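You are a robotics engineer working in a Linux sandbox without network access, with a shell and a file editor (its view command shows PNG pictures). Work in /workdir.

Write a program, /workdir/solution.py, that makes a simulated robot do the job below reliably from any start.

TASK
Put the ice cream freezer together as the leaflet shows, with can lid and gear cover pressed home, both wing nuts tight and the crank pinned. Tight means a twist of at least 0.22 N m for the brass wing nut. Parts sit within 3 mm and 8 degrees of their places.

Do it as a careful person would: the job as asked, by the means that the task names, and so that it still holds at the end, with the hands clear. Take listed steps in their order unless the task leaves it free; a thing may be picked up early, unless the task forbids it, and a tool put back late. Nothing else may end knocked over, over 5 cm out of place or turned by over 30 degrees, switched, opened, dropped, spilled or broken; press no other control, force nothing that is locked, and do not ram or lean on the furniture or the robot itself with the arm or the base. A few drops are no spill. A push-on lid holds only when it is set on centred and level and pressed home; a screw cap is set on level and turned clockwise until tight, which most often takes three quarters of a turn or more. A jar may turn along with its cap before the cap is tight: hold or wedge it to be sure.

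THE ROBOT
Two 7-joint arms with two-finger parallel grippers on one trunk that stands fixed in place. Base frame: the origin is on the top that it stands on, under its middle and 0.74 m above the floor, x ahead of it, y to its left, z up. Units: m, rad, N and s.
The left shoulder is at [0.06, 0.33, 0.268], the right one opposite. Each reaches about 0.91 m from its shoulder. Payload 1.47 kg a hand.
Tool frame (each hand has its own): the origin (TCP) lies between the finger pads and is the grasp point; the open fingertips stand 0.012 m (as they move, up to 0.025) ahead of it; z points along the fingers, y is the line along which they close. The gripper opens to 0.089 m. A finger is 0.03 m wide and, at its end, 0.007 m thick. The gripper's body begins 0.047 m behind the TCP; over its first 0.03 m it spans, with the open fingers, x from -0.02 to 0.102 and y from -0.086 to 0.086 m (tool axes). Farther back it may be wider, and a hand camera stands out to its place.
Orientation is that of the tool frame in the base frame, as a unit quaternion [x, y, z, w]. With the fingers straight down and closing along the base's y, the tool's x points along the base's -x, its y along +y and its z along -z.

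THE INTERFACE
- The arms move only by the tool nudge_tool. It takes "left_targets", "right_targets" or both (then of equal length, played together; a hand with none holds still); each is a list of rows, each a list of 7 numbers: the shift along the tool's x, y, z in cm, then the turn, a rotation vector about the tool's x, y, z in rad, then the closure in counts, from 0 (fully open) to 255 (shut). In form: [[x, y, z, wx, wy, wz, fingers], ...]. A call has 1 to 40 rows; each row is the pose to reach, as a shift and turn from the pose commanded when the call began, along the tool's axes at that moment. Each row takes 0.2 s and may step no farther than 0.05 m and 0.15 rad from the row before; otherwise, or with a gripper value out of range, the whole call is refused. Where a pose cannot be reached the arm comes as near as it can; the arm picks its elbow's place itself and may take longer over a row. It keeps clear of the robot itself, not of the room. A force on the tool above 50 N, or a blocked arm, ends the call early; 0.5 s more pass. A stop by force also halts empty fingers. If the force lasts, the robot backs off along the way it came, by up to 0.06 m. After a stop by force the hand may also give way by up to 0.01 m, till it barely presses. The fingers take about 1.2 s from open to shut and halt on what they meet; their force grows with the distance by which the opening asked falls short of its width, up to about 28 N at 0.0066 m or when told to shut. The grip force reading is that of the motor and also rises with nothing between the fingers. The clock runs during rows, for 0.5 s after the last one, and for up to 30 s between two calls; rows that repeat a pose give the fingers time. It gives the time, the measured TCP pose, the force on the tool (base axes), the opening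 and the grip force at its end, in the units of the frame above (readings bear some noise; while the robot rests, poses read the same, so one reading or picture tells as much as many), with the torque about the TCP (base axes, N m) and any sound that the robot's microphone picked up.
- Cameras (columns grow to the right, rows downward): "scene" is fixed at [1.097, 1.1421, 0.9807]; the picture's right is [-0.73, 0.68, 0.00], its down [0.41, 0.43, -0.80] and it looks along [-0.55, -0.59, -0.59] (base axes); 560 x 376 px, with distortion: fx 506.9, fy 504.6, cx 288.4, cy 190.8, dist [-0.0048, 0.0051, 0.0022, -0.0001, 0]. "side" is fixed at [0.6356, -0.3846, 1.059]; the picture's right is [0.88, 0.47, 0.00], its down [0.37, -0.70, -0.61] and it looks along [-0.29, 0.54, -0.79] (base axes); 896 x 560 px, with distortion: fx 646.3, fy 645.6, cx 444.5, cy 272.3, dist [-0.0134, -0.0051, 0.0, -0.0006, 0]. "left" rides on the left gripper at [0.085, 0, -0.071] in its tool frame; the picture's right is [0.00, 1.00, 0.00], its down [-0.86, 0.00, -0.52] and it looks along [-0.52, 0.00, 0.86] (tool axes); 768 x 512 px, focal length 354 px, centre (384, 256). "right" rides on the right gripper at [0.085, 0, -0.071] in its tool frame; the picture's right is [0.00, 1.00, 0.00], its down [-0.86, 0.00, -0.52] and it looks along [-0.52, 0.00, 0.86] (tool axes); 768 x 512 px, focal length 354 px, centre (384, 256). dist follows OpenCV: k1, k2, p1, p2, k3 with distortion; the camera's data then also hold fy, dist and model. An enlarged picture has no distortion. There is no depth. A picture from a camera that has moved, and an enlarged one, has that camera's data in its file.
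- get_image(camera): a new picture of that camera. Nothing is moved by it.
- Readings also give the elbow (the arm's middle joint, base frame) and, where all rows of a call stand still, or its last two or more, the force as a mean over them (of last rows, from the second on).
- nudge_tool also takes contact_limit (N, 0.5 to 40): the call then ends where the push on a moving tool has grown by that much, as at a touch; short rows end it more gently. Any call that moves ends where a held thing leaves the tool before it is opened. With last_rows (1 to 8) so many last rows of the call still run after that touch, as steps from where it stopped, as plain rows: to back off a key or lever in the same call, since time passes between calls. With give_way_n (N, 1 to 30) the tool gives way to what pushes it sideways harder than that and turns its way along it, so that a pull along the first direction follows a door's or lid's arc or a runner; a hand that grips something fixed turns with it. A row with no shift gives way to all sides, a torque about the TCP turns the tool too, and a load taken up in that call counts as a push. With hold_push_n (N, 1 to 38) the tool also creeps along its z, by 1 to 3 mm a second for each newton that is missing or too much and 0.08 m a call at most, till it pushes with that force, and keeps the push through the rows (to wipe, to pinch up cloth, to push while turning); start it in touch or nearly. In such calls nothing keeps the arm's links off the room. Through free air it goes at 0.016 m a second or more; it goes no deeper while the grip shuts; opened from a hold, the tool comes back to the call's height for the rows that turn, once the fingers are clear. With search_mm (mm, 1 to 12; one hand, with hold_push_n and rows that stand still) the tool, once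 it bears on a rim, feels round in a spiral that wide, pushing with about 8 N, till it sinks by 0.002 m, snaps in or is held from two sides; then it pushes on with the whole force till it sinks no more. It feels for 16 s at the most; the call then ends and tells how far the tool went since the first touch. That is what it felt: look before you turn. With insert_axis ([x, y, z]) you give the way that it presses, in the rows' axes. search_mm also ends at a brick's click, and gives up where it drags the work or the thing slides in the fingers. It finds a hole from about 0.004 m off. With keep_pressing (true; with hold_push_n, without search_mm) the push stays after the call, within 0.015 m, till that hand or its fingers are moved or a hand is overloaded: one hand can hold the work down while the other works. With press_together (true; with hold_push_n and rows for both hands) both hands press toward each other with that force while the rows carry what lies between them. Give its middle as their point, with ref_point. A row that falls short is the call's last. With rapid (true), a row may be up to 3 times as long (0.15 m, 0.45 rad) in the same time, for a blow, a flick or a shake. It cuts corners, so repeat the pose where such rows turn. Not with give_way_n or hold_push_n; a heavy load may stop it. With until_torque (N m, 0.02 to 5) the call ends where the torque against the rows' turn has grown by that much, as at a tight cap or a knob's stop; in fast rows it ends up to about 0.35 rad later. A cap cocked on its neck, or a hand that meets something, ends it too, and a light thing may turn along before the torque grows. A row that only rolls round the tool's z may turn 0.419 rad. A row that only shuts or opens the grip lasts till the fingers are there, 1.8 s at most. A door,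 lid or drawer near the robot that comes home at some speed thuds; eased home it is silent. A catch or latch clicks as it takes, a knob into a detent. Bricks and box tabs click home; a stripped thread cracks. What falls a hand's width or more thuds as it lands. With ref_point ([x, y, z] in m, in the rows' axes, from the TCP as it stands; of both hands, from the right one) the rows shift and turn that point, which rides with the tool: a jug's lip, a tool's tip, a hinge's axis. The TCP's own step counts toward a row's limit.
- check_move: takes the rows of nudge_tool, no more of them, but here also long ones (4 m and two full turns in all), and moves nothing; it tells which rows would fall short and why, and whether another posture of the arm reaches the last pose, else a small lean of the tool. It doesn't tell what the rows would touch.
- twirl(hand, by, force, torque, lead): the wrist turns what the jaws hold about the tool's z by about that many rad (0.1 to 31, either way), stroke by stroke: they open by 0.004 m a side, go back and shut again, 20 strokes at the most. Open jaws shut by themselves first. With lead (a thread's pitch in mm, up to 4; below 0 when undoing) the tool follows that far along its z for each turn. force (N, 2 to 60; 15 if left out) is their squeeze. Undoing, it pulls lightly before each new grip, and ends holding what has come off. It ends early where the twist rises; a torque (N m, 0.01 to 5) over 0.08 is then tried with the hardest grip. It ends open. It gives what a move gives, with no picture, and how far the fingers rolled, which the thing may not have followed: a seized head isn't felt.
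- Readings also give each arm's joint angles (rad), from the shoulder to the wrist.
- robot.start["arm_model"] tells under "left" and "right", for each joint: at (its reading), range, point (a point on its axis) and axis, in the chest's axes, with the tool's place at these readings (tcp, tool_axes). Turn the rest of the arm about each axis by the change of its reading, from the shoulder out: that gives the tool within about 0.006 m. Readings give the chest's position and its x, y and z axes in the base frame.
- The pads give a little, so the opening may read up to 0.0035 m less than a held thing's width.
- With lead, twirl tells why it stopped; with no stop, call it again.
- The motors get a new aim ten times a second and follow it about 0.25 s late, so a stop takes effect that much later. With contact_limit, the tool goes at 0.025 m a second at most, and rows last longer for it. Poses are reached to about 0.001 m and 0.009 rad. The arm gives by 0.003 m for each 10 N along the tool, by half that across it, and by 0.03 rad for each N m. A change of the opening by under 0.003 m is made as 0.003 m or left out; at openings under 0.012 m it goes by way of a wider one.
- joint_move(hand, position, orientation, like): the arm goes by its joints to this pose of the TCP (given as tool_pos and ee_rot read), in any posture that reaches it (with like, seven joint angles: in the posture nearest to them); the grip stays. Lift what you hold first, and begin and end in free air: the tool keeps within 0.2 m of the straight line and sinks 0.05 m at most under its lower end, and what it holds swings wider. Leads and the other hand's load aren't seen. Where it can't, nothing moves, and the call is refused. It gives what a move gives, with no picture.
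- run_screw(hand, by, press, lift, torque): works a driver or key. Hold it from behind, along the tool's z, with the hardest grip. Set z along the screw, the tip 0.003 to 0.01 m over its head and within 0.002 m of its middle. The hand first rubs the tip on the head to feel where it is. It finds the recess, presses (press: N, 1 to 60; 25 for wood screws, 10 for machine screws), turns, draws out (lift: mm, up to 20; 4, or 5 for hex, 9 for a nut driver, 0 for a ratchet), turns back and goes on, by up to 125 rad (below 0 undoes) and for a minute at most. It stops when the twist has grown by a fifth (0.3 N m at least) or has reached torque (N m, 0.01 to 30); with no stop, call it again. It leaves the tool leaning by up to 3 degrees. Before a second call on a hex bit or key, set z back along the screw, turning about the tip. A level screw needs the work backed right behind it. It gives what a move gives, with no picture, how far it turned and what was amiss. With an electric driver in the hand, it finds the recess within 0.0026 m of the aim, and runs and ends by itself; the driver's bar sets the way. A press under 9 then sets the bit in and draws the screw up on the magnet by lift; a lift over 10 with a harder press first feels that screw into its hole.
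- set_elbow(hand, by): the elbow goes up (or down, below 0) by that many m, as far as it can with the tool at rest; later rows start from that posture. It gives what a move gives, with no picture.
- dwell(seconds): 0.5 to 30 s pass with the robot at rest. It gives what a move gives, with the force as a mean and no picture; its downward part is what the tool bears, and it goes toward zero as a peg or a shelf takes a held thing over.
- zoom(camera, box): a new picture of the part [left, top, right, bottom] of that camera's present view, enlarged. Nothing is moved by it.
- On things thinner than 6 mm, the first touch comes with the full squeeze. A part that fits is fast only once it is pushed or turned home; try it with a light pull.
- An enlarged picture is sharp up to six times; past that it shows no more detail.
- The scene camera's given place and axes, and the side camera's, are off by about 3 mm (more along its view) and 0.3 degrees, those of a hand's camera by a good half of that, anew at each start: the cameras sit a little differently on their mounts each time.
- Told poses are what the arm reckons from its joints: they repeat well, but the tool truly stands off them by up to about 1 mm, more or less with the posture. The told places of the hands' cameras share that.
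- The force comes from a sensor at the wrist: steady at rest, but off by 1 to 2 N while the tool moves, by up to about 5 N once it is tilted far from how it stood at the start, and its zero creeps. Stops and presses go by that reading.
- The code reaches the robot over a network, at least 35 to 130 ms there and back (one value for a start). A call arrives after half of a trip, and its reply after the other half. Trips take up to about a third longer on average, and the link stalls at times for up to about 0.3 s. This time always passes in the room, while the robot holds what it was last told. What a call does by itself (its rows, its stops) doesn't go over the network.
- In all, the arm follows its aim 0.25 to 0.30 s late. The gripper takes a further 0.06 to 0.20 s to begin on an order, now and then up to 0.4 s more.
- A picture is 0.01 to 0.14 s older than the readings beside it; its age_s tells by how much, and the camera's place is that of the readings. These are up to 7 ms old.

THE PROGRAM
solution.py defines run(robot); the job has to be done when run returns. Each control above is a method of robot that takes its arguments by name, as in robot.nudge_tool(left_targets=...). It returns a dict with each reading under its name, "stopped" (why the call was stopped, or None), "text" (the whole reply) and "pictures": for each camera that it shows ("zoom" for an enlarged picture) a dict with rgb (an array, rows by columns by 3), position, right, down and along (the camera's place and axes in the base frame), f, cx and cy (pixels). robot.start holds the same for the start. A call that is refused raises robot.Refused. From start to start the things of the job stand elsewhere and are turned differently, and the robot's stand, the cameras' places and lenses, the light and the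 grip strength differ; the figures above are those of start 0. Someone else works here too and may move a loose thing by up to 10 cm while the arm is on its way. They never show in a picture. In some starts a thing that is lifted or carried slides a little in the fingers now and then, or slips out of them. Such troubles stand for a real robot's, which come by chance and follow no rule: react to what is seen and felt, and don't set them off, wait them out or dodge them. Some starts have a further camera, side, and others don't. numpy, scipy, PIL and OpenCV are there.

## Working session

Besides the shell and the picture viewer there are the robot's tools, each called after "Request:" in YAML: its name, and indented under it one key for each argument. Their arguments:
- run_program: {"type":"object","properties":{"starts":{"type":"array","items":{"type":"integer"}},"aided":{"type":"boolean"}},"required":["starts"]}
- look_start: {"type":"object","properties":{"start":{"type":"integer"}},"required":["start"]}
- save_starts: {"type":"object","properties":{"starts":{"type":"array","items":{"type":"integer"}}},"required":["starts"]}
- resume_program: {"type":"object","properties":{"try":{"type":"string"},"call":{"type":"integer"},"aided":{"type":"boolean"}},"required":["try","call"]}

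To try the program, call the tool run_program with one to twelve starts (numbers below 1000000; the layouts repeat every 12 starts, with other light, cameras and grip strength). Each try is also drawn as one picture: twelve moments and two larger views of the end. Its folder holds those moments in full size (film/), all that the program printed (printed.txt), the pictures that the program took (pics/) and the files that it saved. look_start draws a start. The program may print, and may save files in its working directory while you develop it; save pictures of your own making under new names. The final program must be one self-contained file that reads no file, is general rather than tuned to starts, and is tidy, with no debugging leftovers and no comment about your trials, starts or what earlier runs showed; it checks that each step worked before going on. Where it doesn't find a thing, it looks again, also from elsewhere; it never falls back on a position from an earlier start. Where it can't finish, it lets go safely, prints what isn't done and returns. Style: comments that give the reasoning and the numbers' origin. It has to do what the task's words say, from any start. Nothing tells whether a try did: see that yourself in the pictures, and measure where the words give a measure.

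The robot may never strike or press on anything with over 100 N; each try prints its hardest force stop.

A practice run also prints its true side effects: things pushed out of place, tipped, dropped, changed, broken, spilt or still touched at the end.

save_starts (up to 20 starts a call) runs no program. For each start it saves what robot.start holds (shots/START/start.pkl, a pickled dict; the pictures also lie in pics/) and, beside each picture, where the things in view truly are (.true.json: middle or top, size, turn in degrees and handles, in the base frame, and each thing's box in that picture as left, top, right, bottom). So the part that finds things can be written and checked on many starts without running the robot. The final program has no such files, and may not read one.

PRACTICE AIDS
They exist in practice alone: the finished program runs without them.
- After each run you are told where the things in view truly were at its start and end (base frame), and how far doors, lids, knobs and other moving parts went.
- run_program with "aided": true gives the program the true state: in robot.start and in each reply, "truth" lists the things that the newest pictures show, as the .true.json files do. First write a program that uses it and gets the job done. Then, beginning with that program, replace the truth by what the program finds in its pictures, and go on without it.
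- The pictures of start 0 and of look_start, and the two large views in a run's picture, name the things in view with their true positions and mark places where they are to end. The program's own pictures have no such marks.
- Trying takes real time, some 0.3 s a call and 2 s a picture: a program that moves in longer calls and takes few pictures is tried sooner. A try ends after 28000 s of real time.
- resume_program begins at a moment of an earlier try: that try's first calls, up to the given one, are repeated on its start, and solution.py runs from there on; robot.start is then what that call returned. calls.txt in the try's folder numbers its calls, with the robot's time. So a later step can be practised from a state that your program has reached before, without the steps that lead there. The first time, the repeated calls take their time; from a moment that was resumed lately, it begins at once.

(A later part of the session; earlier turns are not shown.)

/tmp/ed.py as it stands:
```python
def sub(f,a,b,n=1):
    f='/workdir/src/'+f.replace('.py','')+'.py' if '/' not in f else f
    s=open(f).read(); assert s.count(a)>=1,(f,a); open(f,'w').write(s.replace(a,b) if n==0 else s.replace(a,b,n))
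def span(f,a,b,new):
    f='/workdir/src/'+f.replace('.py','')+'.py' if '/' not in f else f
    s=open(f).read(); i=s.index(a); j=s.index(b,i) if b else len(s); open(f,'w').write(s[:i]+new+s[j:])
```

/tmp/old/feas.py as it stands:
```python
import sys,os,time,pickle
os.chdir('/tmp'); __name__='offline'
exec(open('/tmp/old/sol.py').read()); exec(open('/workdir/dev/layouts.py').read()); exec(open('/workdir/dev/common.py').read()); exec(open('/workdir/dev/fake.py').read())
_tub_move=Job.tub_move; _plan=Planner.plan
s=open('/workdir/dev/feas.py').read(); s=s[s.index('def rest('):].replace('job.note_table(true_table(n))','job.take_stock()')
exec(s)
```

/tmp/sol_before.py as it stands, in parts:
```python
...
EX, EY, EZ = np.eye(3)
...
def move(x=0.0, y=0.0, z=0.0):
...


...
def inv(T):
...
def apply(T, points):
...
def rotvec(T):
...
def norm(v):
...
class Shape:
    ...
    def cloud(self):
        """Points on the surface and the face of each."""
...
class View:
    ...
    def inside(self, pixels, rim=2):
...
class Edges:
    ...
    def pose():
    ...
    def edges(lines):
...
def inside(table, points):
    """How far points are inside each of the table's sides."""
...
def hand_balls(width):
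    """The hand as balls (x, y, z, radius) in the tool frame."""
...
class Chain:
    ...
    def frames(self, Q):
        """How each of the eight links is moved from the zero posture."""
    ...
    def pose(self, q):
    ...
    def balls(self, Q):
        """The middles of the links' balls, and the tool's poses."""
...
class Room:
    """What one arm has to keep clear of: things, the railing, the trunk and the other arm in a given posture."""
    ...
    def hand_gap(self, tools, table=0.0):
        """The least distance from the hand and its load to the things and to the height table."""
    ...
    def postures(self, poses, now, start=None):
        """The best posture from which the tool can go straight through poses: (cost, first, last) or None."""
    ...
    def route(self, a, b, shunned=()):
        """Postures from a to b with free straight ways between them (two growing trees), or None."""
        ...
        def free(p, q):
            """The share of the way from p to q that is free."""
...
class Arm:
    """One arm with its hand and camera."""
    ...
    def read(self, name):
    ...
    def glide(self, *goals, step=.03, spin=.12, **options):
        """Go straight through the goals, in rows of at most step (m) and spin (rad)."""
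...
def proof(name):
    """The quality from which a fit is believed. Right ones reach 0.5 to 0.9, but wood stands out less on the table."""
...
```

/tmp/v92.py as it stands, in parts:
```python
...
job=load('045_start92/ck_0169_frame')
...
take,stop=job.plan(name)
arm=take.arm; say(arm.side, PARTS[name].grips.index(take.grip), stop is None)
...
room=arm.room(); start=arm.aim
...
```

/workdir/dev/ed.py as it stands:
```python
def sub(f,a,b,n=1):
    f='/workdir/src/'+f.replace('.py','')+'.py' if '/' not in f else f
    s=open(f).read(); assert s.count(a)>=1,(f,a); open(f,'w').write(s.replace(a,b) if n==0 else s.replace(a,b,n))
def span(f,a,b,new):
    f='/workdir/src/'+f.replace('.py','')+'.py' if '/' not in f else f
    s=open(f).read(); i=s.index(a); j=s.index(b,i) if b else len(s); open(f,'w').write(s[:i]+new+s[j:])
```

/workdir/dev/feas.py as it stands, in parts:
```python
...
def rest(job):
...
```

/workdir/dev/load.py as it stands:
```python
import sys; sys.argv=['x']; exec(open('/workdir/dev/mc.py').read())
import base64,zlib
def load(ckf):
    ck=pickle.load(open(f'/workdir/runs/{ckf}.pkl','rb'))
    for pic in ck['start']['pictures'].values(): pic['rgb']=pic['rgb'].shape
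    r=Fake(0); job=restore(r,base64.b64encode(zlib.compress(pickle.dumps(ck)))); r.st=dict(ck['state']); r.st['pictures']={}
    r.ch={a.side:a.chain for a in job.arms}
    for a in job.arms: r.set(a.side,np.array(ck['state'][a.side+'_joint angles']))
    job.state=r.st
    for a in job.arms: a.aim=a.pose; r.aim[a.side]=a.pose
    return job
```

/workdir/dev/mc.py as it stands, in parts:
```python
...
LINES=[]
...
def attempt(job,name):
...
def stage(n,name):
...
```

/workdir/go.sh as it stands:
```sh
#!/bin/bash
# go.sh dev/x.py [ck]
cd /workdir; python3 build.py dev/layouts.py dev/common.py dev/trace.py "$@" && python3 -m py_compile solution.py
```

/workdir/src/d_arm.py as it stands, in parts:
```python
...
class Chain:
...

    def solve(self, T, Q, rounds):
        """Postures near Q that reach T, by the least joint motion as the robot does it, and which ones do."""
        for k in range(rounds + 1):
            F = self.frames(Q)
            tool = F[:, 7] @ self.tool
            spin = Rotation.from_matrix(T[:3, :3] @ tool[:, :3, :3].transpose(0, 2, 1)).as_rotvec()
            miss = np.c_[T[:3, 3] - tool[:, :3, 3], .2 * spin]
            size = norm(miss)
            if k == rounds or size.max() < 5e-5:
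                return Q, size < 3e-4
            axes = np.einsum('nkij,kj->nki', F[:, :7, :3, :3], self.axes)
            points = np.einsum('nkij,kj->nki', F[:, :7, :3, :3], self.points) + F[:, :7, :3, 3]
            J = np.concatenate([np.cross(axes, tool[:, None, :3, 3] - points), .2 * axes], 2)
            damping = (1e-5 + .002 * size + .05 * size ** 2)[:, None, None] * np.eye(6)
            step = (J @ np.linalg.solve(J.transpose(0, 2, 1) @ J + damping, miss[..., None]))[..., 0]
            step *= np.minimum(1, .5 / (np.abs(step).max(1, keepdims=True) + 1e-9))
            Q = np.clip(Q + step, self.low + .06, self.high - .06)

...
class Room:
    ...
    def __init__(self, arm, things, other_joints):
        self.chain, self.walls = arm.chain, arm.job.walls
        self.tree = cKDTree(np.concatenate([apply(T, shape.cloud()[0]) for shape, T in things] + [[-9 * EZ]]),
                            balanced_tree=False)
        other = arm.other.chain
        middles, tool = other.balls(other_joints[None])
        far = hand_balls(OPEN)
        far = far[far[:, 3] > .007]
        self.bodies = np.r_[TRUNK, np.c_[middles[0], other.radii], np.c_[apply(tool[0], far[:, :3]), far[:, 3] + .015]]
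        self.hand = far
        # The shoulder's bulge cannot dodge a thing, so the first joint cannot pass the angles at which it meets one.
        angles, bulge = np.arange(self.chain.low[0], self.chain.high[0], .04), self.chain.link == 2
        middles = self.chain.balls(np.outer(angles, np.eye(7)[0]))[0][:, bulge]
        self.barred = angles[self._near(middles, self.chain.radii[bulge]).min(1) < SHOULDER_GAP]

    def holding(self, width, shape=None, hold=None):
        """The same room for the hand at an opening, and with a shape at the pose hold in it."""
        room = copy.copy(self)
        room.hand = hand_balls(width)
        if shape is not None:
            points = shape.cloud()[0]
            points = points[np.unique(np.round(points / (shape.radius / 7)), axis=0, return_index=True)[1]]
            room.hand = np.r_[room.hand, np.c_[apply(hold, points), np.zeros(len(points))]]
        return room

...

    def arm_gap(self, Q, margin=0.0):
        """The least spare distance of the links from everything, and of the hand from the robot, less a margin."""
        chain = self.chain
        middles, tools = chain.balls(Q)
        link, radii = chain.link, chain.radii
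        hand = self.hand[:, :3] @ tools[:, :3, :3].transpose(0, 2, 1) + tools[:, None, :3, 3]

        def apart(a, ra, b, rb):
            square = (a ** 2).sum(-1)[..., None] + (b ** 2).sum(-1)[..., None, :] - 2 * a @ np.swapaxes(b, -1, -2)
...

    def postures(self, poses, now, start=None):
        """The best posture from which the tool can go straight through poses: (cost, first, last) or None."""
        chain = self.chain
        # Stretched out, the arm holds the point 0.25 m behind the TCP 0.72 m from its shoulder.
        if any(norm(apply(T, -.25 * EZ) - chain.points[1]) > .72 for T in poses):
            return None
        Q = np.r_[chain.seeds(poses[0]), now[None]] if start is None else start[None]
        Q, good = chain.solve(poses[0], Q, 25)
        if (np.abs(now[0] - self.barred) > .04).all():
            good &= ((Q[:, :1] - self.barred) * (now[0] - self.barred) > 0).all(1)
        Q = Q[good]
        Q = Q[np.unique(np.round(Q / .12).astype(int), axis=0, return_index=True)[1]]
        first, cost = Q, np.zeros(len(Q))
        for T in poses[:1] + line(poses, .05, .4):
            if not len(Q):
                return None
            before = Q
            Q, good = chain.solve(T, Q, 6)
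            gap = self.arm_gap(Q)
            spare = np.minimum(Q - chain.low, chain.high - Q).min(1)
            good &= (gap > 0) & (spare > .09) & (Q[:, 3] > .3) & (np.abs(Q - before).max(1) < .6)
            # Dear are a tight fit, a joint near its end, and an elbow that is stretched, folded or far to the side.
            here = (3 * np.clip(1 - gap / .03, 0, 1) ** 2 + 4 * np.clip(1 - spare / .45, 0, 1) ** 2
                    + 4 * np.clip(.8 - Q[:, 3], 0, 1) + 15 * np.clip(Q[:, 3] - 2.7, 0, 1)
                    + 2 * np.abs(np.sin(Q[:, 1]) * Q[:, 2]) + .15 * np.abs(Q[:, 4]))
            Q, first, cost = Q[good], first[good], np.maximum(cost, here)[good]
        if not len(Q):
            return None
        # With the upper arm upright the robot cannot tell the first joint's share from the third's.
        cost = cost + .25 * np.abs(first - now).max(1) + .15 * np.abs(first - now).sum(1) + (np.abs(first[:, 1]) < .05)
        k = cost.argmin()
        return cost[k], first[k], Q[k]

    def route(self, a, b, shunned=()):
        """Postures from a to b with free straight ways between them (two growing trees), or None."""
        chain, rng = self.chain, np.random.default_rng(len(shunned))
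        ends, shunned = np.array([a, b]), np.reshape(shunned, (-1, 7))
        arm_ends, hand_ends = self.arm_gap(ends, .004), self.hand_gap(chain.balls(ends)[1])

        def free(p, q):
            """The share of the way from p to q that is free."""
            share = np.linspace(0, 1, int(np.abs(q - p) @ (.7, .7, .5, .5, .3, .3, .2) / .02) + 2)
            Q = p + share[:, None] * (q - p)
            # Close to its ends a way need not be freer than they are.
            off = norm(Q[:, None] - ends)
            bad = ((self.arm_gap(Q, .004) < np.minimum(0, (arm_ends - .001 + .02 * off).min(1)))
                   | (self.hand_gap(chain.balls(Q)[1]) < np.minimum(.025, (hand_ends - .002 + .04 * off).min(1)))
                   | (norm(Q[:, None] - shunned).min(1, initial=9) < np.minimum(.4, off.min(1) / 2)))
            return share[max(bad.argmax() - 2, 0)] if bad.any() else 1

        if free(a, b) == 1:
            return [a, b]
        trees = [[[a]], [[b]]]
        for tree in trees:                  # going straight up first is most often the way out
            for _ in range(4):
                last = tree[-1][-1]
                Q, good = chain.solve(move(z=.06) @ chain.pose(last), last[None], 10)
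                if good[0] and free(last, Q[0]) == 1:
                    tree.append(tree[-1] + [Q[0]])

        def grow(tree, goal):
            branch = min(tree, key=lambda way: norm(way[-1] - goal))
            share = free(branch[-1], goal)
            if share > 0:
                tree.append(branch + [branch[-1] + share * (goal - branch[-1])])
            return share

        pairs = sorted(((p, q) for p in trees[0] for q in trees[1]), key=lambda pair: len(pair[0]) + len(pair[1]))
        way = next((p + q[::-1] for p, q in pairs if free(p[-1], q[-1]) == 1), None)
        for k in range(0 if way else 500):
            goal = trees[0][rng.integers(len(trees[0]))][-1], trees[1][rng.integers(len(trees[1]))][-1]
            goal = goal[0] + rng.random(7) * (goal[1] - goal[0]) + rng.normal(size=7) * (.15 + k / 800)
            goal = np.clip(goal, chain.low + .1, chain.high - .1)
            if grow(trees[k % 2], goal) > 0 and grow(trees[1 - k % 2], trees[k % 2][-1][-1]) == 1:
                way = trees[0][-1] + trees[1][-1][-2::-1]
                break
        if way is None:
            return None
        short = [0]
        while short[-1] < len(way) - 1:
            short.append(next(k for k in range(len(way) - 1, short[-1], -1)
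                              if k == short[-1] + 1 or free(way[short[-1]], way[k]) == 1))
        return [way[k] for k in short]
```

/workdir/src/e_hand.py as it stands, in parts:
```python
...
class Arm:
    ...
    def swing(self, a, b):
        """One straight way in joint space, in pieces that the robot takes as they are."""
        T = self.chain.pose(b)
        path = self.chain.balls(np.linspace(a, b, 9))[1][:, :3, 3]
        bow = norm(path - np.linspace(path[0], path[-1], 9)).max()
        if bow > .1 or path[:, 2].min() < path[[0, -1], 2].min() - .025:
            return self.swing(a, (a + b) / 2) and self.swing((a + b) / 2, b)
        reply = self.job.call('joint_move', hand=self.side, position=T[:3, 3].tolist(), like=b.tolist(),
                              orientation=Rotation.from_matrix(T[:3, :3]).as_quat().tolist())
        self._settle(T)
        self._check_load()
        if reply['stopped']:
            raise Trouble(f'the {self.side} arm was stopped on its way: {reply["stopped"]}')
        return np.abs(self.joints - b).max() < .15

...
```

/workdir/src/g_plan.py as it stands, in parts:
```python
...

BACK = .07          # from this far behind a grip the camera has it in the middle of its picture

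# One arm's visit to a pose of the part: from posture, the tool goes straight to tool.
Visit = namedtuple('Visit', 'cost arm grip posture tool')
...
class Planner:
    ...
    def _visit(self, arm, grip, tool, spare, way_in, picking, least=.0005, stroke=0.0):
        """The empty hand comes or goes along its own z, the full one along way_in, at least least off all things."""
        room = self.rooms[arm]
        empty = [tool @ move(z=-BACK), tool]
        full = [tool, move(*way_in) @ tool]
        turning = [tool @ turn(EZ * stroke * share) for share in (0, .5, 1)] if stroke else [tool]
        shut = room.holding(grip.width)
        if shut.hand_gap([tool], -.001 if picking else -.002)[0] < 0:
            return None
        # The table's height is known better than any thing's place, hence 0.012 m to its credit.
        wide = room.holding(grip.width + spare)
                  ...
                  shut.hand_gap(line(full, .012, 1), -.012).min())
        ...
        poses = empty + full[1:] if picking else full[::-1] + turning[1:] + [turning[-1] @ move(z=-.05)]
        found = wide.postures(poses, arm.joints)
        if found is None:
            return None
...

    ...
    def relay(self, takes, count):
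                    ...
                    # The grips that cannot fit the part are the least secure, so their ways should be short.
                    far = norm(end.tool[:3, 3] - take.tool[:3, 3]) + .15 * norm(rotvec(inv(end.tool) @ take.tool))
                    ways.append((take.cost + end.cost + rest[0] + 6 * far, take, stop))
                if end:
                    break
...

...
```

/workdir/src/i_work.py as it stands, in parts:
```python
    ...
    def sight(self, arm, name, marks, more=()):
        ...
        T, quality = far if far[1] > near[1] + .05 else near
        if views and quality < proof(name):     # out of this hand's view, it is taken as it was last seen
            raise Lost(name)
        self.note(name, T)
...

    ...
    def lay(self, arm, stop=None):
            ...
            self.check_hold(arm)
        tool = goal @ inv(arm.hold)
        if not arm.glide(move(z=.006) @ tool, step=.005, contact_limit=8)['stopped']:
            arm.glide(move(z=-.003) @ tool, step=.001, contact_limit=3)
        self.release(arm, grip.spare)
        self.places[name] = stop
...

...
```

```bash
cd /workdir && cat > /tmp/e1.py <<'EOF'
exec(open('/workdir/dev/ed.py').read())
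sub('d_arm', """    def solve(self, T, Q, rounds):""", """    def paths(self, a, Q):
        \"\"\"Points on the TCP's paths while the joints turn evenly from the posture a to each of Q.\"\"\"
        ways = np.linspace(a, Q, 9)
        return (self.frames(ways.reshape(-1, 7))[:, 7] @ self.tool)[:, :3, 3].reshape(*ways.shape[:-1], 3)

    def mileage(self, a, Q):
        return norm(np.diff(self.paths(a, Q), axis=0)).sum(0)

    def solve(self, T, Q, rounds):""")
sub('d_arm', """        self.chain, self.walls = arm.chain, arm.job.walls
""", """        self.chain, self.walls, self.table = arm.chain, arm.job.walls, arm.job.table
        self.load = None                    # the middle of what the hand holds
""")
sub('d_arm', """        room.hand = hand_balls(width)
        if shape is not None:
            points = shape.cloud()[0]
""", """        room.hand, room.load = hand_balls(width), None
        if shape is not None:
            points, room.load = shape.cloud()[0], apply(hold, shape.middle)
""")
sub('d_arm', """    def arm_gap(self, Q, margin=0.0):""", """    def inset(self, tools):
        \"\"\"How far the load is inside the table's edges.\"\"\"
        if self.load is None:
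            return np.ones(len(tools))
        return inside(self.table, tools[:, :3, :3] @ self.load + tools[:, :3, 3]).min(1)

    def arm_gap(self, Q, margin=0.0):""")
sub('d_arm', """    def postures(self, poses, now, start=None):
        \"\"\"The best posture from which the tool can go straight through poses: (cost, first, last) or None.\"\"\"
""", """    def postures(self, poses, now, start=None, toll=0.0):
        \"\"\"The best posture from which the tool can go straight through poses: (cost, first, last) or None.

        Given start, it has to be that one. toll is the cost of each m that the tool goes from the posture now.
        \"\"\"
""")
sub('d_arm', """        first, cost = Q, np.zeros(len(Q))
""", """        first, cost = Q, np.zeros(len(Q))
        least = 0 if start is None else min(self.arm_gap(start[None])[0] - .002, 0)
""")
sub('d_arm', "good &= (gap > 0) & (spare > .09)", "good &= (gap > least) & (spare > .09)")
sub('d_arm', """        k = cost.argmin()
""", """        cost += toll and toll * chain.mileage(now, first)
        k = cost.argmin()
""")
sub('d_arm', """    def route(self, a, b, shunned=()):
        \"\"\"Postures from a to b with free straight ways between them (two growing trees), or None.\"\"\"
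""", """    def route(self, a, b, shunned=(), inset=.09):
        \"\"\"Postures from a to b with free straight ways between them (two growing trees), or None.

        If it can be done, a load stays that far inside the table's edges, where it could be picked up again.
        \"\"\"
""")
sub('d_arm', """        arm_ends, hand_ends = self.arm_gap(ends, .004), self.hand_gap(chain.balls(ends)[1])
""", """        tool_ends = chain.balls(ends)[1]
        arm_ends, hand_ends, load_ends = self.arm_gap(ends, .004), self.hand_gap(tool_ends), self.inset(tool_ends)
""")
sub('d_arm', """            off = norm(Q[:, None] - ends)
""", """            off, tools = norm(Q[:, None] - ends), chain.balls(Q)[1]
""")
sub('d_arm', """                   | (self.hand_gap(chain.balls(Q)[1]) < np.minimum(.025, (hand_ends - .002 + .04 * off).min(1)))
""", """                   | (self.hand_gap(tools) < np.minimum(.025, (hand_ends - .002 + .04 * off).min(1)))
                   | (self.inset(tools) < np.minimum(inset, (load_ends - .015 + .01 * off).min(1)))
""")
sub('d_arm', """        if way is None:
            return None
        short = [0]""", """        if way is None:
            return self.route(a, b, shunned, -1) if self.load is not None and inset > 0 else None
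        short = [0]""")
sub('e_hand', """        T = self.chain.pose(b)
        path = self.chain.balls(np.linspace(a, b, 9))[1][:, :3, 3]
""", """        T, path = self.chain.pose(b), self.chain.paths(a, b)
""")
sub('g_plan', """        found = wide.postures(poses, arm.joints)
""", """        found = wide.postures(poses, arm.joints, toll=TOLL if arm.held and not picking else 0)
""")
sub('g_plan', """BACK = .07          # from this far behind a grip the camera has it in the middle of its picture
""", """BACK = .07          # from this far behind a grip the camera has it in the middle of its picture
TOLL = 6            # the cost of carrying a part by one m; a tight fit for hand or arm costs 3
""")
sub('g_plan', """                    far = norm(end.tool[:3, 3] - take.tool[:3, 3]) + .15 * norm(rotvec(inv(end.tool) @ take.tool))
                    ways.append((take.cost + end.cost + rest[0] + 6 * far, take, stop))
""", """                    far = take.arm.chain.mileage(take.posture, end.posture) + .15 * norm(rotvec(inv(end.tool) @ take.tool))
                    ways.append((take.cost + end.cost + rest[0] + TOLL * far, take, stop))
""")
sub('i_work', """        if views and quality < proof(name):     # out of this hand's view, it is taken as it was last seen
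""", """        if 0 < quality < proof(name):           # out of this hand's view, it is taken as it was last seen
""")
sub('i_work', """        tool = goal @ inv(arm.hold)
        if not arm.glide(move(z=.006) @ tool, step=.005, contact_limit=8)['stopped']:
            arm.glide(move(z=-.003) @ tool, step=.001, contact_limit=3)
""", """        # A part that is left tilted gives way at a touch, so feeling for the table would lever it out of the fingers.
        tool, depth = goal @ inv(arm.hold), .003 * (abs(goal[2, 2] - stop[2, 2]) < .02)
        if not arm.glide(move(z=.006) @ tool, step=.005, contact_limit=8)['stopped']:
            arm.glide(move(z=-depth) @ tool, step=.001, contact_limit=3)
""")
EOF
python3 /tmp/e1.py && ./go.sh && timeout 200 python3 /tmp/v92.py | tail -n 1; cat dev/trace.py | grep -n "route\|postures" ; grep -n "route\|postures" dev/*.py | grep -v "^dev/trace" | cut -c1-160 | head
```

```text
[array([ 0.044, -0.034,  0.009]), array([-0.025, -0.045, -0.046])]
dev/photo.py:20:                r=room.hand_gap(G[None])[0]>.012 and room.postures([G],arm.joints)
dev/x7.py:18:            way=room.route(arm.joints,q)
```

```bash
cd /workdir && (timeout 1500 python3 dev/ways.py 0 1 2 3 4 5 > /tmp/ways_b0.txt 2>&1 & timeout 1500 python3 dev/ways.py 6 7 8 9 10 11 > /tmp/ways_b1.txt 2>&1; wait); cat /tmp/ways_b0.txt /tmp/ways_b1.txt
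```

```text
Still running in the background as job /tmp/bash_jobs.1000/9ec5dd82cd3f (pid 4912).
```

```bash
cat /tmp/ways_b0.txt /tmp/ways_b1.txt
```

```text
0 can 0.66/23 | das 0.53/9 | lid 0.54/13 | fra 0.81/14 | nut 0.87/10 | nut 0.55/3 | gea 0.66/10 | cov 0.68/14 | cra 0.92/10 | pin 0.46/23
1 can 0.43/19 | das 0.46/9 | lid 0.71/19 | fra 0.57/17 | nut 0.81/5 | nut 0.52/5 | gea 0.78/13 | cov 0.80/7 | cra 0.82/4 | pin 0.49/17
2 can 0.36/22 | das 0.56/11 | lid 0.60/17 | fra 0.57/18 | nut 1.29/8 | nut 0.63/4 | gea 0.65/6 | cov 0.64/9 | cra 1.38/4 | pin 0.51/20
3 can 0.36/23 | das 0.48/13 | lid 0.52/19 | fra 0.57/18 | nut 0.71/7 | nut 0.92/4 | gea 0.66/18 | cov 0.67/13 | cra 1.03/13 | pin 0.46/22
4 can 0.62/23 | das 0.43/13 | lid 0.52/20 | fra 0.45/20 | nut 0.83/8 | nut 0.65/5 | gea 0.66/20 | cov 0.65/6 | cra 0.55/10 | pin 0.52/17
5 can 0.45/23 | das 0.52/13 | lid 0.55/21 | fra 0.82/14 | nut 0.77/7 | nut 0.87/12 | gea 0.69/17 | cov 0.60/15 | cra 1.36/6 | pin 0.47/22
total 39.6 cpu 729
6 can 0.59/23 | das 0.58/14 | lid 0.69/13 | fra 0.54/23 | nut 1.60/-7 | nut 1.05/5 | gea 0.48/7 | cov 0.69/19 | cra 0.43/18 | pin 0.37/19
7 can 0.45/24 | das 0.74/11 | lid 0.51/20 | fra 0.81/14 | nut 0.87/7 | nut 1.56/7 | gea 0.66/16 | cov 0.65/11 | cra 0.87/8 | pin 0.54/5
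8 can 0.65/9 | das 0.65/10 | lid 0.56/23 | fra 0.85/19 | nut 1.37/10 | nut 0.54/6 | gea 0.63/13 | cov 0.73/13 | cra 0.69/17 | pin 0.59/9
9 can 0.81/11 | das 0.75/8 | lid 0.71/16 | fra 0.78/16 | nut 0.80/4 | nut 0.59/4 | gea 0.94/21 | cov 0.71/20 | cra 1.01/9 | pin 0.41/21
10 can 0.43/23 | das 0.44/15 | lid 0.57/19 | fra 0.57/18 | nut 0.79/9 | nut 0.75/8 | gea 0.64/15 | cov 0.78/16 | cra 0.94/14 | pin 0.52/12
11 can 0.36/22 | das 0.49/5 | lid 0.55/15 | fra 0.70/17 | nut 0.89/28 | nut 0.68/6 | gea 0.63/18 | cov 0.71/11 | cra 0.79/9 | pin 0.42/13
total 42.1 cpu 920
```

```bash
cd /workdir && cat > /tmp/w6.py <<'EOF'
import sys; _a=sys.argv; sys.argv=['x']; exec(open('/workdir/dev/mc.py').read()); sys.argv=_a
_cy=Arm._carry
def carry(s,a,b):
    P=(s.chain.balls(np.linspace(a,b,21))[1]@s.hold)[:,:3,3]
    say('carry',s.side,a.round(2),b.round(2),P[0].round(2),P[-1].round(2),'len %.2f'%norm(np.diff(P,axis=0)).sum(),inside(s.job.table,P).min(0).round(2))
    return _cy(s,a,b)
Arm._carry=carry
_rt=Room.route
def route(s,a,b,sh=(),inset=.09):
    t=time.process_time(); w=_rt(s,a,b,sh,inset)
    if s.load is not None: say('route',inset,w and len(w),'%.1fs'%(time.process_time()-t),a.round(2),b.round(2))
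    return w
Room.route=route
job=stage(int(sys.argv[1]),sys.argv[2]); say(job.places[sys.argv[2]][:3,3].round(3), job.places['tub'][:3,3].round(3)); say(attempt(job,sys.argv[2])); say('\n'.join(l for l in LINES if l.startswith('PLAN')))
EOF
timeout 300 python3 /tmp/w6.py 6 "nut 1"; timeout 300 python3 /tmp/w6.py 7 "nut 2"
```

```text
[ 0.495 -0.106  0.009] [0.388 0.039 0.   ]
route -1 3 2.2s [ 0.42  0.33  0.05  2.11  0.03  0.76 -2.58] [0.39 0.24 0.02 2.32 0.82 0.56 1.28]
route 0.09 3 45.5s [ 0.42  0.33  0.05  2.11  0.03  0.76 -2.58] [0.39 0.24 0.02 2.32 0.82 0.56 1.28]
carry right [ 0.42  0.33  0.05  2.11  0.03  0.76 -2.58] [ 0.37  0.27 -0.1   2.2   0.04  0.44 -2.23] [ 0.49 -0.11  0.05] [ 0.58 -0.19  0.08] len 0.13 [ 0.7   0.67 -0.07  0.72]
carry right [ 0.37  0.27 -0.1   2.2   0.04  0.44 -2.23] [0.39 0.24 0.02 2.32 0.82 0.56 1.28] [ 0.58 -0.19  0.08] [ 0.48 -0.09  0.05] len 0.15 [ 0.67  0.67 -0.07  0.72]
route 0.09 4 5.7s [ 0.1   0.41 -0.03  2.29  1.42  1.11 -2.65] [ 1.17  0.05 -0.03  2.57 -0.64  1.07 -0.48]
carry right [ 0.1   0.41 -0.03  2.29  1.42  1.11 -2.65] [ 0.15 -0.16 -0.09  2.3   0.71  1.27 -1.85] [ 0.48 -0.09  0.05] [ 0.42 -0.14  0.21] len 0.19 [0.66 0.59 0.08 0.73]
carry right [ 0.15 -0.16 -0.09  2.3   0.71  1.27 -1.85] [ 1.01 -0.49  0.16  2.46  0.01  1.51 -0.75] [ 0.42 -0.14  0.21] [ 0.15 -0.11  0.2 ] len 0.28 [0.46 0.43 0.08 0.81]
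carry right [ 1.01 -0.49  0.16  2.46  0.01  1.51 -0.75] [ 1.17  0.05 -0.03  2.57 -0.64  1.07 -0.48] [ 0.15 -0.11  0.2 ] [ 0.28 -0.14  0.04] len 0.21 [0.46 0.43 0.18 0.9 ]
route 0.09 4 3.8s [ 0.71 -0.29 -0.    2.87 -0.    0.56  0.19] [ 0.97  0.14  0.08  1.75 -0.01  1.24 -0.69]
carry right [ 0.71 -0.29 -0.    2.87 -0.    0.56  0.19] [ 0.54 -0.18 -0.15  2.57 -0.18  1.39  0.32] [ 0.28 -0.14  0.04] [ 0.25 -0.29  0.1 ] len 0.17 [0.57 0.37 0.1  0.9 ]
carry right [ 0.54 -0.18 -0.15  2.57 -0.18  1.39  0.32] [ 0.84 -0.26  0.09  2.14  0.03  1.39  0.19] [ 0.25 -0.29  0.1 ] [ 0.27 -0.03  0.25] len 0.31 [0.49 0.37 0.1  0.83]
carry right [ 0.84 -0.26  0.09  2.14  0.03  1.39  0.19] [ 0.97  0.14  0.08  1.75 -0.01  1.24 -0.69] [ 0.27 -0.03  0.25] [0.32 0.12 0.24] len 0.16 [0.41 0.57 0.26 0.69]
(True, 'r21 r20 r0 167s ')
PLAN nut 1 cost 22.0 right grip 21 stop [476. -87.  13.] 101.4s
PLAN nut 1 cost 14.6 right grip 20 stop [ 280. -140.    0.] 6.7s
PLAN nut 1 cost 6.5 right grip 0 stop False 1.1s
[0.421 0.273 0.009] [0.275 0.221 0.   ]
route 0.09 4 3.2s [ 0.39  0.3   0.    2.18 -0.39  1.16 -0.44] [ 0.3   0.55  0.03  1.84  0.51  1.3  -2.57]
carry left [ 0.39  0.3   0.    2.18 -0.39  1.16 -0.44] [ 0.38  0.28 -0.    2.14 -0.36  1.19 -0.55] [0.42 0.27 0.05] [0.43 0.27 0.06] len 0.02 [0.64 0.72 0.09 0.68]
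carry left [ 0.38  0.28 -0.    2.14 -0.36  1.19 -0.55] [ 0.29  0.36  0.02  1.75  0.49  1.54 -2.46] [0.43 0.27 0.06] [0.44 0.08 0.16] len 0.22 [0.65 0.53 0.08 0.68]
carry left [ 0.29  0.36  0.02  1.75  0.49  1.54 -2.46] [ 0.3   0.55  0.03  1.84  0.51  1.3  -2.57] [0.44 0.08 0.16] [0.44 0.08 0.04] len 0.12 [0.66 0.53 0.08 0.87]
route 0.09 5 9.2s [ 0.82  0.5  -0.    1.86  0.    0.79 -1.27] [ 0.9   0.73  0.31  0.91 -0.21  1.53 -1.12]
carry right [ 0.82  0.5  -0.    1.86  0.    0.79 -1.27] [ 0.56  0.49  0.16  1.75 -0.05  1.16 -0.88] [0.44 0.08 0.04] [ 0.44 -0.    0.07] len 0.09 [0.66 0.45 0.08 0.87]
carry right [ 0.56  0.49  0.16  1.75 -0.05  1.16 -0.88] [ 0.86  0.57  0.11  1.29  0.01  1.32 -1.07] [ 0.44 -0.    0.07] [0.41 0.18 0.19] len 0.22 [0.63 0.45 0.07 0.77]
carry right [ 0.86  0.57  0.11  1.29  0.01  1.32 -1.07] [ 0.81  0.3   0.11  0.94  0.47  0.93 -0.8 ] [0.41 0.18 0.19] [0.44 0.26 0.65] len 0.48 [0.63 0.63 0.07 0.68]
carry right [ 0.81  0.3   0.11  0.94  0.47  0.93 -0.8 ] [ 0.9   0.73  0.31  0.91 -0.21  1.53 -1.12] [0.44 0.26 0.65] [0.38 0.24 0.24] len 0.42 [0.6  0.69 0.08 0.66]
(True, 'l19 r0 26s ')
PLAN nut 2 cost 9.6 left grip 19 stop [440.  80.   0.] 9.1s
PLAN nut 2 cost 4.2 right grip 0 stop False 2.0s
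```

```bash
cd /workdir && cat > /tmp/e2.py <<'EOF'
exec(open('/workdir/dev/ed.py').read())
sub('d_arm', """        for tree in trees:                  # going straight up first is most often the way out
            for _ in range(4):
                last = tree[-1][-1]
                Q, good = chain.solve(move(z=.06) @ chain.pose(last), last[None], 10)
                if good[0] and free(last, Q[0]) == 1:
                    tree.append(tree[-1] + [Q[0]])
""", """        for tree, tool in zip(trees, tool_ends):
            # Going straight up first is most often the way out; a load may also have to leave the table's edge.
            inward = [] if self.load is None else [self.table[inside(self.table, tool[:3, 3]).argmin(), :3]]
            for step in [.06 * EZ] + [.04 * (normal + rise * EZ) for normal in inward for rise in (1.2, .3)]:
                branch = tree[0]
                for _ in range(4):
                    Q, good = chain.solve(move(*step) @ chain.pose(branch[-1]), branch[-1][None], 10)
                    if not good[0] or free(branch[-1], Q[0]) < 1:
                        break
                    branch = branch + [Q[0]]
                    tree.append(branch)
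""")
sub('d_arm', """    def mileage(self, a, Q):
        return norm(np.diff(self.paths(a, Q), axis=0)).sum(0)
""", """    def mileage(self, a, Q):
        \"\"\"The lengths of these paths. A rad of the joint that turns most counts as 0.1 m more.\"\"\"
        return norm(np.diff(self.paths(a, Q), axis=0)).sum(0) + .1 * np.abs(Q - a).max(-1)
""")
sub('g_plan', """                    far = take.arm.chain.mileage(take.posture, end.posture) + .15 * norm(rotvec(inv(end.tool) @ take.tool))
""", """                    far = take.arm.chain.mileage(take.posture, end.posture) + .05 * norm(rotvec(inv(end.tool) @ take.tool))
""")
EOF
python3 /tmp/e2.py && ./go.sh && (timeout 400 python3 /tmp/w6.py 6 "nut 1" > /tmp/o1 & timeout 300 python3 /tmp/w6.py 7 "nut 2" > /tmp/o2;  timeout 300 python3 /tmp/w6.py 2 "crank" >> /tmp/o2; wait); cat /tmp/o1 /tmp/o2
```

```text
[ 0.495 -0.106  0.009] [0.388 0.039 0.   ]
route 0.09 5 28.9s [ 0.4   0.51 -0.    1.82  0.23  1.21  0.4 ] [-0.15  0.15  1.49  2.53 -0.52  1.01 -0.36]
carry right [ 0.4   0.51 -0.    1.82  0.23  1.21  0.4 ] [-0.4   0.45  0.78  2.03 -0.17  1.52  0.45] [ 0.49 -0.11  0.05] [ 0.39 -0.21  0.08] len 0.16 [0.69 0.52 0.05 0.73]
carry right [-0.4   0.45  0.78  2.03 -0.17  1.52  0.45] [-0.43  0.14  0.97  2.36  0.17  1.44  0.68] [ 0.39 -0.21  0.08] [ 0.26 -0.16  0.1 ] len 0.14 [0.56 0.47 0.05 0.88]
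carry right [-0.43  0.14  0.97  2.36  0.17  1.44  0.68] [-0.55  0.39  1.38  2.57 -0.12  1.67  0.42] [ 0.26 -0.16  0.1 ] [ 0.12 -0.23  0.1 ] len 0.16 [0.52 0.32 0.19 0.93]
carry right [-0.55  0.39  1.38  2.57 -0.12  1.67  0.42] [-0.15  0.15  1.49  2.53 -0.52  1.01 -0.36] [ 0.12 -0.23  0.1 ] [ 0.17 -0.03  0.05] len 0.23 [0.41 0.32 0.23 0.9 ]
route 0.09 2 0.2s [ 0.62  0.54  0.65  1.94 -0.19  1.34  0.34] [ 0.51  0.76  0.83  1.77 -0.32  1.54 -2.68]
carry left [ 0.62  0.54  0.65  1.94 -0.19  1.34  0.34] [ 0.51  0.76  0.83  1.77 -0.32  1.54 -2.68] [ 0.17 -0.03  0.05] [ 0.18 -0.04  0.04] len 0.02 [0.41 0.5  0.32 0.9 ]
route 0.09 4 6.1s [ 0.6  -0.25  0.62  2.79  0.27  0.57  0.46] [ 0.79  0.15  0.27  1.75 -0.04  1.25 -0.67]
carry right [ 0.6  -0.25  0.62  2.79  0.27  0.57  0.46] [ 0.66 -0.36  0.65  2.68  0.31  0.77  0.53] [ 0.18 -0.04  0.04] [ 0.15 -0.01  0.09] len 0.06 [0.39 0.5  0.32 0.9 ]
carry right [ 0.66 -0.36  0.65  2.68  0.31  0.77  0.53] [ 0.8   0.14  0.27  1.59 -0.04  1.42 -0.67] [ 0.15 -0.01  0.09] [0.32 0.12 0.3 ] len 0.32 [0.35 0.5  0.34 0.69]
carry right [ 0.8   0.14  0.27  1.59 -0.04  1.42 -0.67] [ 0.79  0.15  0.27  1.75 -0.04  1.25 -0.67] [0.32 0.12 0.3 ] [0.32 0.12 0.24] len 0.06 [0.41 0.71 0.34 0.69]
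(True, 'r12 l19 r0 179s ')
PLAN nut 1 cost 22.7 right grip 12 stop [174. -30.   9.] 125.6s
PLAN nut 1 cost 13.6 left grip 19 stop [180. -40.   0.] 10.9s
PLAN nut 1 cost 5.9 right grip 0 stop False 1.6s
[0.421 0.273 0.009] [0.275 0.221 0.   ]
route 0.09 3 4.2s [ 0.39  0.3   0.    2.18 -0.39  1.16 -0.44] [ 0.3   0.55  0.03  1.84  0.51  1.3  -2.57]
carry left [ 0.39  0.3   0.    2.18 -0.39  1.16 -0.44] [ 0.35  0.34  0.09  1.99 -0.15  1.28 -0.7 ] [0.42 0.27 0.05] [0.43 0.19 0.07] len 0.08 [0.64 0.64 0.09 0.68]
carry left [ 0.35  0.34  0.09  1.99 -0.15  1.28 -0.7 ] [ 0.3   0.55  0.03  1.84  0.51  1.3  -2.57] [0.43 0.19 0.07] [0.44 0.08 0.04] len 0.12 [0.64 0.53 0.08 0.76]
route 0.09 4 6.2s [ 0.82  0.5  -0.    1.86  0.    0.79 -1.27] [ 0.9   0.73  0.31  0.91 -0.21  1.53 -1.12]
carry right [ 0.82  0.5  -0.    1.86  0.    0.79 -1.27] [ 1.03  0.36 -0.4   1.49 -0.07  1.92 -0.74] [0.44 0.08 0.04] [ 0.39 -0.1   0.25] len 0.29 [0.61 0.35 0.08 0.87]
carry right [ 1.03  0.36 -0.4   1.49 -0.07  1.92 -0.74] [ 0.92  0.63  0.33  1.04 -0.19  1.5  -1.06] [ 0.39 -0.1   0.25] [0.34 0.24 0.25] len 0.36 [0.56 0.35 0.12 0.71]
carry right [ 0.92  0.63  0.33  1.04 -0.19  1.5  -1.06] [ 0.9   0.73  0.31  0.91 -0.21  1.53 -1.12] [0.34 0.24 0.25] [0.38 0.24 0.24] len 0.04 [0.56 0.69 0.14 0.71]
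(True, 'l19 r0 26s ')
PLAN nut 2 cost 9.8 left grip 19 stop [440.  80.   0.] 11.1s
PLAN nut 2 cost 4.2 right grip 0 stop False 2.0s
[0.438 0.483 0.013] [0.302 0.231 0.   ]
route 0.09 3 5.1s [ 0.38  0.1  -1.14  2.48  0.55  0.91  0.51] [-0.22  0.71 -0.21  2.29  1.77 -1.02 -0.1 ]
carry left [ 0.38  0.1  -1.14  2.48  0.55  0.91  0.51] [-0.22 -0.66 -0.98  2.73 -0.29  1.14  0.84] [0.44 0.48 0.05] [0.28 0.48 0.1 ] len 0.17 [0.5  0.92 0.08 0.47]
carry left [-0.22 -0.66 -0.98  2.73 -0.29  1.14  0.84] [-0.22  0.71 -0.21  2.29  1.77 -1.02 -0.1 ] [0.28 0.48 0.1 ] [0.32 0.76 0.05] len 0.54 [0.5  0.93 0.05 0.16]
route 0.09 2 0.2s [-0.48  0.65 -0.59  1.7   0.2   1.2  -0.6 ] [-0.45 -0.08 -0.49  2.36  0.58  1.83 -2.63]
carry left [-0.48  0.65 -0.59  1.7   0.2   1.2  -0.6 ] [-0.45 -0.08 -0.49  2.36  0.58  1.83 -2.63] [0.32 0.76 0.05] [0.3  0.39 0.22] len 0.41 [0.52 0.84 0.2  0.19]
(True, 'l13 l1 13s ')
PLAN crank cost 13.9 left grip 13 stop [317. 761.  10.] 5.3s
PLAN crank cost 5.6 left grip 1 stop False 0.4s
```

```bash
cd /workdir && (timeout 1700 python3 dev/ways.py 0 1 2 3 4 5 > /tmp/ways_b0.txt 2>&1 & timeout 1700 python3 dev/ways.py 7 8 9 10 11 6 > /tmp/ways_b1.txt 2>&1; wait); cat /tmp/ways_b0.txt /tmp/ways_b1.txt
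```

```text
Still running in the background as job /tmp/bash_jobs.1000/215a6fb6bfcd (pid 5243).
```

```bash
cat /tmp/ways_b0.txt /tmp/ways_b1.txt; ls /tmp/bash_jobs.1000/215a6fb6bfcd; cat /tmp/bash_jobs.1000/215a6fb6bfcd/rc 2>/dev/null; ps aux | grep -c "dev/ways.py"
```

```text
0 can 0.66/23 | das 0.53/9 | lid 0.54/13 | fra 0.81/14 | nut 0.89/18 | nut 0.55/3 | gea 0.63/11 | cov 0.68/14 | cra 0.92/10 | pin 0.46/23
1 can 0.43/19 | das 0.46/9 | lid 0.69/19 | fra 0.57/17 | nut 0.81/5 | nut 0.63/5 | gea 0.78/13 | cov 0.72/6 | cra 0.91/4 | pin 0.49/17
2 can 0.36/22 | das 0.44/11 | lid 0.60/17 | fra 0.57/18 | nut 0.99/8 | nut 0.61/4 | gea 0.65/6 | cov 0.65/9 | cra 1.12/5 | pin 0.51/20
3 can 0.36/23 | das 0.48/13 | lid 0.52/19 | fra 0.57/18 | nut 1.33/6 | nut 0.89/4 | gea 0.66/18 | cov 0.67/13 | cra 1.03/13 | pin 0.46/22
4 can 0.81/25 | das 0.43/13 | lid 0.52/20 | fra 0.45/20 | nut 0.83/8 | nut 0.52/5 | gea 0.66/20 | cov 0.53/6 | cra 0.55/10 | pin 0.52/17
5 can 0.45/23 | das 0.52/13 | lid 0.55/21 | fra 0.82/14 | nut 0.88/7 | nut 0.75/9 | gea 0.69/17 | cov 0.60/15 | cra 0.97/4 | pin 0.47/22
total 39.2 cpu 945
7 can 0.45/24 | das 0.74/11 | lid 0.51/20 | fra 0.81/14 | nut 0.82/7 | nut 0.89/8 | gea 0.66/16 | cov 0.65/11 | cra 0.87/8 | pin 0.54/5
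8 can 0.53/25 | das 0.65/10 | lid 0.56/23 | fra 0.85/19 | nut 1.58/10 | nut 1.00/6 | gea 0.63/13 | cov 0.73/13 | cra 0.70/17 | pin 0.51/10
9 can 0.99/8 | das 0.75/8 | lid 0.71/16 | fra 0.78/16 | nut 1.63/4 {'PRINT FAKE: row not reached right [ 0.996  0.965  0.292  0.362 -0.248  1.826 -1.307]': 1} | nut 0.56/3 | gea 0.96/21 | cov 0.71/20 | cra 0.88/9 | pin 0.41/21
10 can 1.01/23 | das 0.43/16 | lid 0.57/19 | fra 0.57/18 | nut 0.79/9 | nut 0.82/8 | gea 0.64/15 | cov 0.78/16 | cra 0.94/14 | pin 0.52/12
11 can 0.36/22 | das 0.48/5 | lid 0.55/15 | fra 0.70/17 | nut 1.02/28 | nut 0.68/6 | gea 0.63/18 | cov 0.71/11 | cra 0.79/9 | pin 0.42/13
6 can 0.60/23 | das 0.67/14 | lid 0.63/9 | fra 0.54/23 | nut 1.16/5 | nut 0.63/5 | gea 0.48/7 | cov 0.69/19 | cra 0.43/18 | pin 0.37/19
total 42.7 cpu 1189
pid
rc
stderr
stdout
waiter
0
1
```

```bash
cd /workdir && (timeout 400 python3 /tmp/w6.py 9 "nut 1" > /tmp/o1 & (timeout 150 python3 /tmp/w6.py 10 "can";  timeout 200 python3 /tmp/w6.py 3 "nut 1"; timeout 200 python3 /tmp/w6.py 8 "nut 1") > /tmp/o2; wait); cat /tmp/o1 /tmp/o2
```

```text
[ 0.53  -0.006  0.009] [0.467 0.173 0.   ]
route 0.09 2 0.1s [ 0.75  0.82 -0.02  1.31 -0.33  1.41 -0.63] [ 0.92  0.53  0.    1.78 -0.06  1.33 -0.09]
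carry left [ 0.75  0.82 -0.02  1.31 -0.33  1.41 -0.63] [ 0.92  0.53  0.    1.78 -0.06  1.33 -0.09] [ 0.53 -0.01  0.05] [ 0.35 -0.03  0.05] len 0.19 [0.59 0.46 0.04 0.78]
route 0.09 3 0.6s [ 0.86  0.13 -0.    2.42 -0.    0.59 -1.23] [ 0.29  0.58  0.14  1.96  0.74  1.44 -2.62]
carry right [ 0.86  0.13 -0.    2.42 -0.    0.59 -1.23] [ 0.86 -0.01 -0.    2.38 -0.    0.77 -1.23] [ 0.35 -0.03  0.05] [ 0.35 -0.03  0.11] len 0.06 [0.59 0.46 0.15 0.93]
carry right [ 0.86 -0.01 -0.    2.38 -0.    0.77 -1.23] [ 0.29  0.58  0.14  1.96  0.74  1.44 -2.62] [ 0.35 -0.03  0.11] [ 0.34 -0.02  0.04] len 0.11 [0.57 0.44 0.14 0.92]
route 0.09 4 1.2s [-0.03  0.17  0.85  2.43 -0.22  0.61 -0.05] [ 0.87  0.8   0.4   0.81 -0.29  1.58 -1.25]
carry right [-0.03  0.17  0.85  2.43 -0.22  0.61 -0.05] [ 0.69  0.23  0.64  2.31 -0.27  1.14 -0.81] [ 0.34 -0.02  0.04] [ 0.17 -0.03  0.04] len 0.18 [0.46 0.34 0.17 0.92]
carry right [ 0.69  0.23  0.64  2.31 -0.27  1.14 -0.81] [ 0.79  0.18  0.51  1.08 -0.26  1.06 -1.4 ] [ 0.17 -0.03  0.04] [0.32 0.27 0.61] len 0.71 [0.34 0.34 0.28 0.73]
carry right [ 0.79  0.18  0.51  1.08 -0.26  1.06 -1.4 ] [ 0.87  0.8   0.4   0.81 -0.29  1.58 -1.25] [0.32 0.27 0.61] [0.39 0.24 0.24] len 0.38 [0.35 0.66 0.32 0.68]
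(True, "l16 r3 r0 45s {'PRINT FAKE: row not reached right [ 0.996  0.965  0.292  0.362 -0.248  1.826 -1.307]': 1}")
PLAN nut 1 cost 14.9 left grip 16 stop [346. -30.   9.] 36.4s
PLAN nut 1 cost 9.4 right grip 3 stop [340. -20.   0.] 3.1s
PLAN nut 1 cost 5.4 right grip 0 stop False 0.9s
[0.153 0.036 0.   ] [0.29  0.216 0.   ]
route 0.09 4 6.0s [ 1.2  -0.26 -0.    2.41 -0.    1.   -0.12] [ 1.14  0.31 -0.    1.19 -0.    1.64  1.14]
carry right [ 1.2  -0.26 -0.    2.41 -0.    1.   -0.12] [ 1.27 -0.5  -0.06  2.27 -0.36  1.56  0.8 ] [0.15 0.04 0.04] [ 0.26 -0.09  0.15] len 0.20 [0.37 0.36 0.26 0.91]
carry right [ 1.27 -0.5  -0.06  2.27 -0.36  1.56  0.8 ] [ 1.31  0.01 -0.    1.3   0.09  1.27  1.02] [ 0.26 -0.09  0.15] [0.18 0.34 0.44] len 0.53 [0.4  0.36 0.26 0.61]
carry right [ 1.31  0.01 -0.    1.3   0.09  1.27  1.02] [ 1.14  0.31 -0.    1.19 -0.    1.64  1.14] [0.18 0.34 0.44] [0.29 0.22 0.23] len 0.27 [0.4  0.67 0.23 0.61]
(True, 'r1 10s ')
PLAN can cost 1.8 right grip 1 stop False 3.1s
[0.449 0.126 0.009] [0.295 0.224 0.   ]
route 0.09 5 3.7s [ 0.84  0.67  0.    1.58 -0.    0.89  0.85] [ 0.76  0.73 -0.04  2.29 -0.35 -0.98  0.07]
carry right [ 0.84  0.67  0.    1.58 -0.    0.89  0.85] [ 0.8   0.33  0.06  2.19 -0.51  0.52  0.36] [0.45 0.13 0.05] [0.4  0.03 0.04] len 0.11 [0.62 0.48 0.07 0.82]
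carry right [ 0.8   0.33  0.06  2.19 -0.51  0.52  0.36] [ 0.64  0.19  0.03  2.36 -0.66 -0.56  0.4 ] [0.4  0.03 0.04] [0.45 0.13 0.22] len 0.22 [0.62 0.48 0.07 0.82]
carry right [ 0.64  0.19  0.03  2.36 -0.66 -0.56  0.4 ] [ 0.75  0.53 -0.03  2.36 -0.4  -0.86  0.13] [0.45 0.13 0.22] [0.45 0.13 0.1 ] len 0.12 [0.67 0.58 0.07 0.82]
carry right [ 0.75  0.53 -0.03  2.36 -0.4  -0.86  0.13] [ 0.76  0.73 -0.04  2.29 -0.35 -0.98  0.07] [0.45 0.13 0.1 ] [0.45 0.13 0.04] len 0.06 [0.67 0.58 0.07 0.82]
route 0.09 4 3.5s [ 0.87  0.61 -0.    1.67 -0.    0.86  1.39] [ 1.34  0.28  0.    1.57 -0.    1.29 -0.34]
carry right [ 0.87  0.61 -0.    1.67 -0.    0.86  1.39] [ 0.9   0.58 -0.04  1.62 -0.01  0.9   1.29] [0.45 0.13 0.04] [0.46 0.14 0.08] len 0.04 [0.67 0.58 0.06 0.81]
carry right [ 0.9   0.58 -0.04  1.62 -0.01  0.9   1.29] [ 0.88 -0.04  0.16  1.53  0.2   0.96  1.17] [0.46 0.14 0.08] [0.34 0.21 0.51] len 0.47 [0.56 0.59 0.06 0.73]
carry right [ 0.88 -0.04  0.16  1.53  0.2   0.96  1.17] [ 1.34  0.28  0.    1.57 -0.    1.29 -0.34] [0.34 0.21 0.51] [0.19 0.21 0.24] len 0.31 [0.41 0.66 0.18 0.72]
(True, 'r3 r0 13s ')
PLAN nut 1 cost 9.8 right grip 3 stop [445. 126.   0.] 3.1s
PLAN nut 1 cost 5.1 right grip 0 stop False 0.8s
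[0.41  0.435 0.009] [0.272 0.211 0.   ]
route 0.09 5 27.8s [-0.41  0.38 -0.01  2.04  0.19  1.28  0.23] [ 0.99  0.47  0.05  1.97 -0.68  1.19  2.5 ]
carry left [-0.41  0.38 -0.01  2.04  0.19  1.28  0.23] [-0.41  0.15 -0.02  1.81  0.18  1.74  0.3 ] [0.41 0.43 0.05] [0.41 0.43 0.23] len 0.18 [0.63 0.88 0.1  0.51]
carry left [-0.41  0.15 -0.02  1.81  0.18  1.74  0.3 ] [-0.42  0.13 -0.02  1.66  0.18  1.9   0.33] [0.41 0.43 0.23] [0.41 0.43 0.29] len 0.06 [0.63 0.88 0.11 0.51]
carry left [-0.42  0.13 -0.02  1.66  0.18  1.9   0.33] [ 1.16  0.02  0.22  1.99 -0.44  1.69  2.5 ] [0.41 0.43 0.29] [0.24 0.02 0.23] len 0.48 [0.46 0.47 0.1  0.52]
carry left [ 1.16  0.02  0.22  1.99 -0.44  1.69  2.5 ] [ 0.99  0.47  0.05  1.97 -0.68  1.19  2.5 ] [0.24 0.02 0.23] [0.4  0.02 0.04] len 0.25 [0.46 0.45 0.12 0.93]
route 0.09 4 2.4s [ 0.8   0.3  -0.    2.16 -0.    0.68  1.32] [ 1.37  0.21 -0.    1.66 -0.    1.26 -0.32]
carry right [ 0.8   0.3  -0.    2.16 -0.    0.68  1.32] [ 0.8   0.1  -0.    2.04 -0.    1.    1.32] [0.4  0.02 0.04] [0.4  0.02 0.16] len 0.12 [0.62 0.47 0.12 0.93]
carry right [ 0.8   0.1  -0.    2.04 -0.    1.    1.32] [ 1.37  0.26 -0.    1.26 -0.    1.63 -0.32] [0.4  0.02 0.16] [0.17 0.2  0.36] len 0.37 [0.39 0.47 0.12 0.75]
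carry right [ 1.37  0.26 -0.    1.26 -0.    1.63 -0.32] [ 1.37  0.21 -0.    1.66 -0.    1.26 -0.32] [0.17 0.2  0.36] [0.17 0.2  0.24] len 0.12 [0.39 0.65 0.35 0.75]
(True, 'l19 r0 38s ')
PLAN nut 1 cost 12.2 left grip 19 stop [400.  20.   0.] 5.8s
PLAN nut 1 cost 4.7 right grip 0 stop False 0.7s
```

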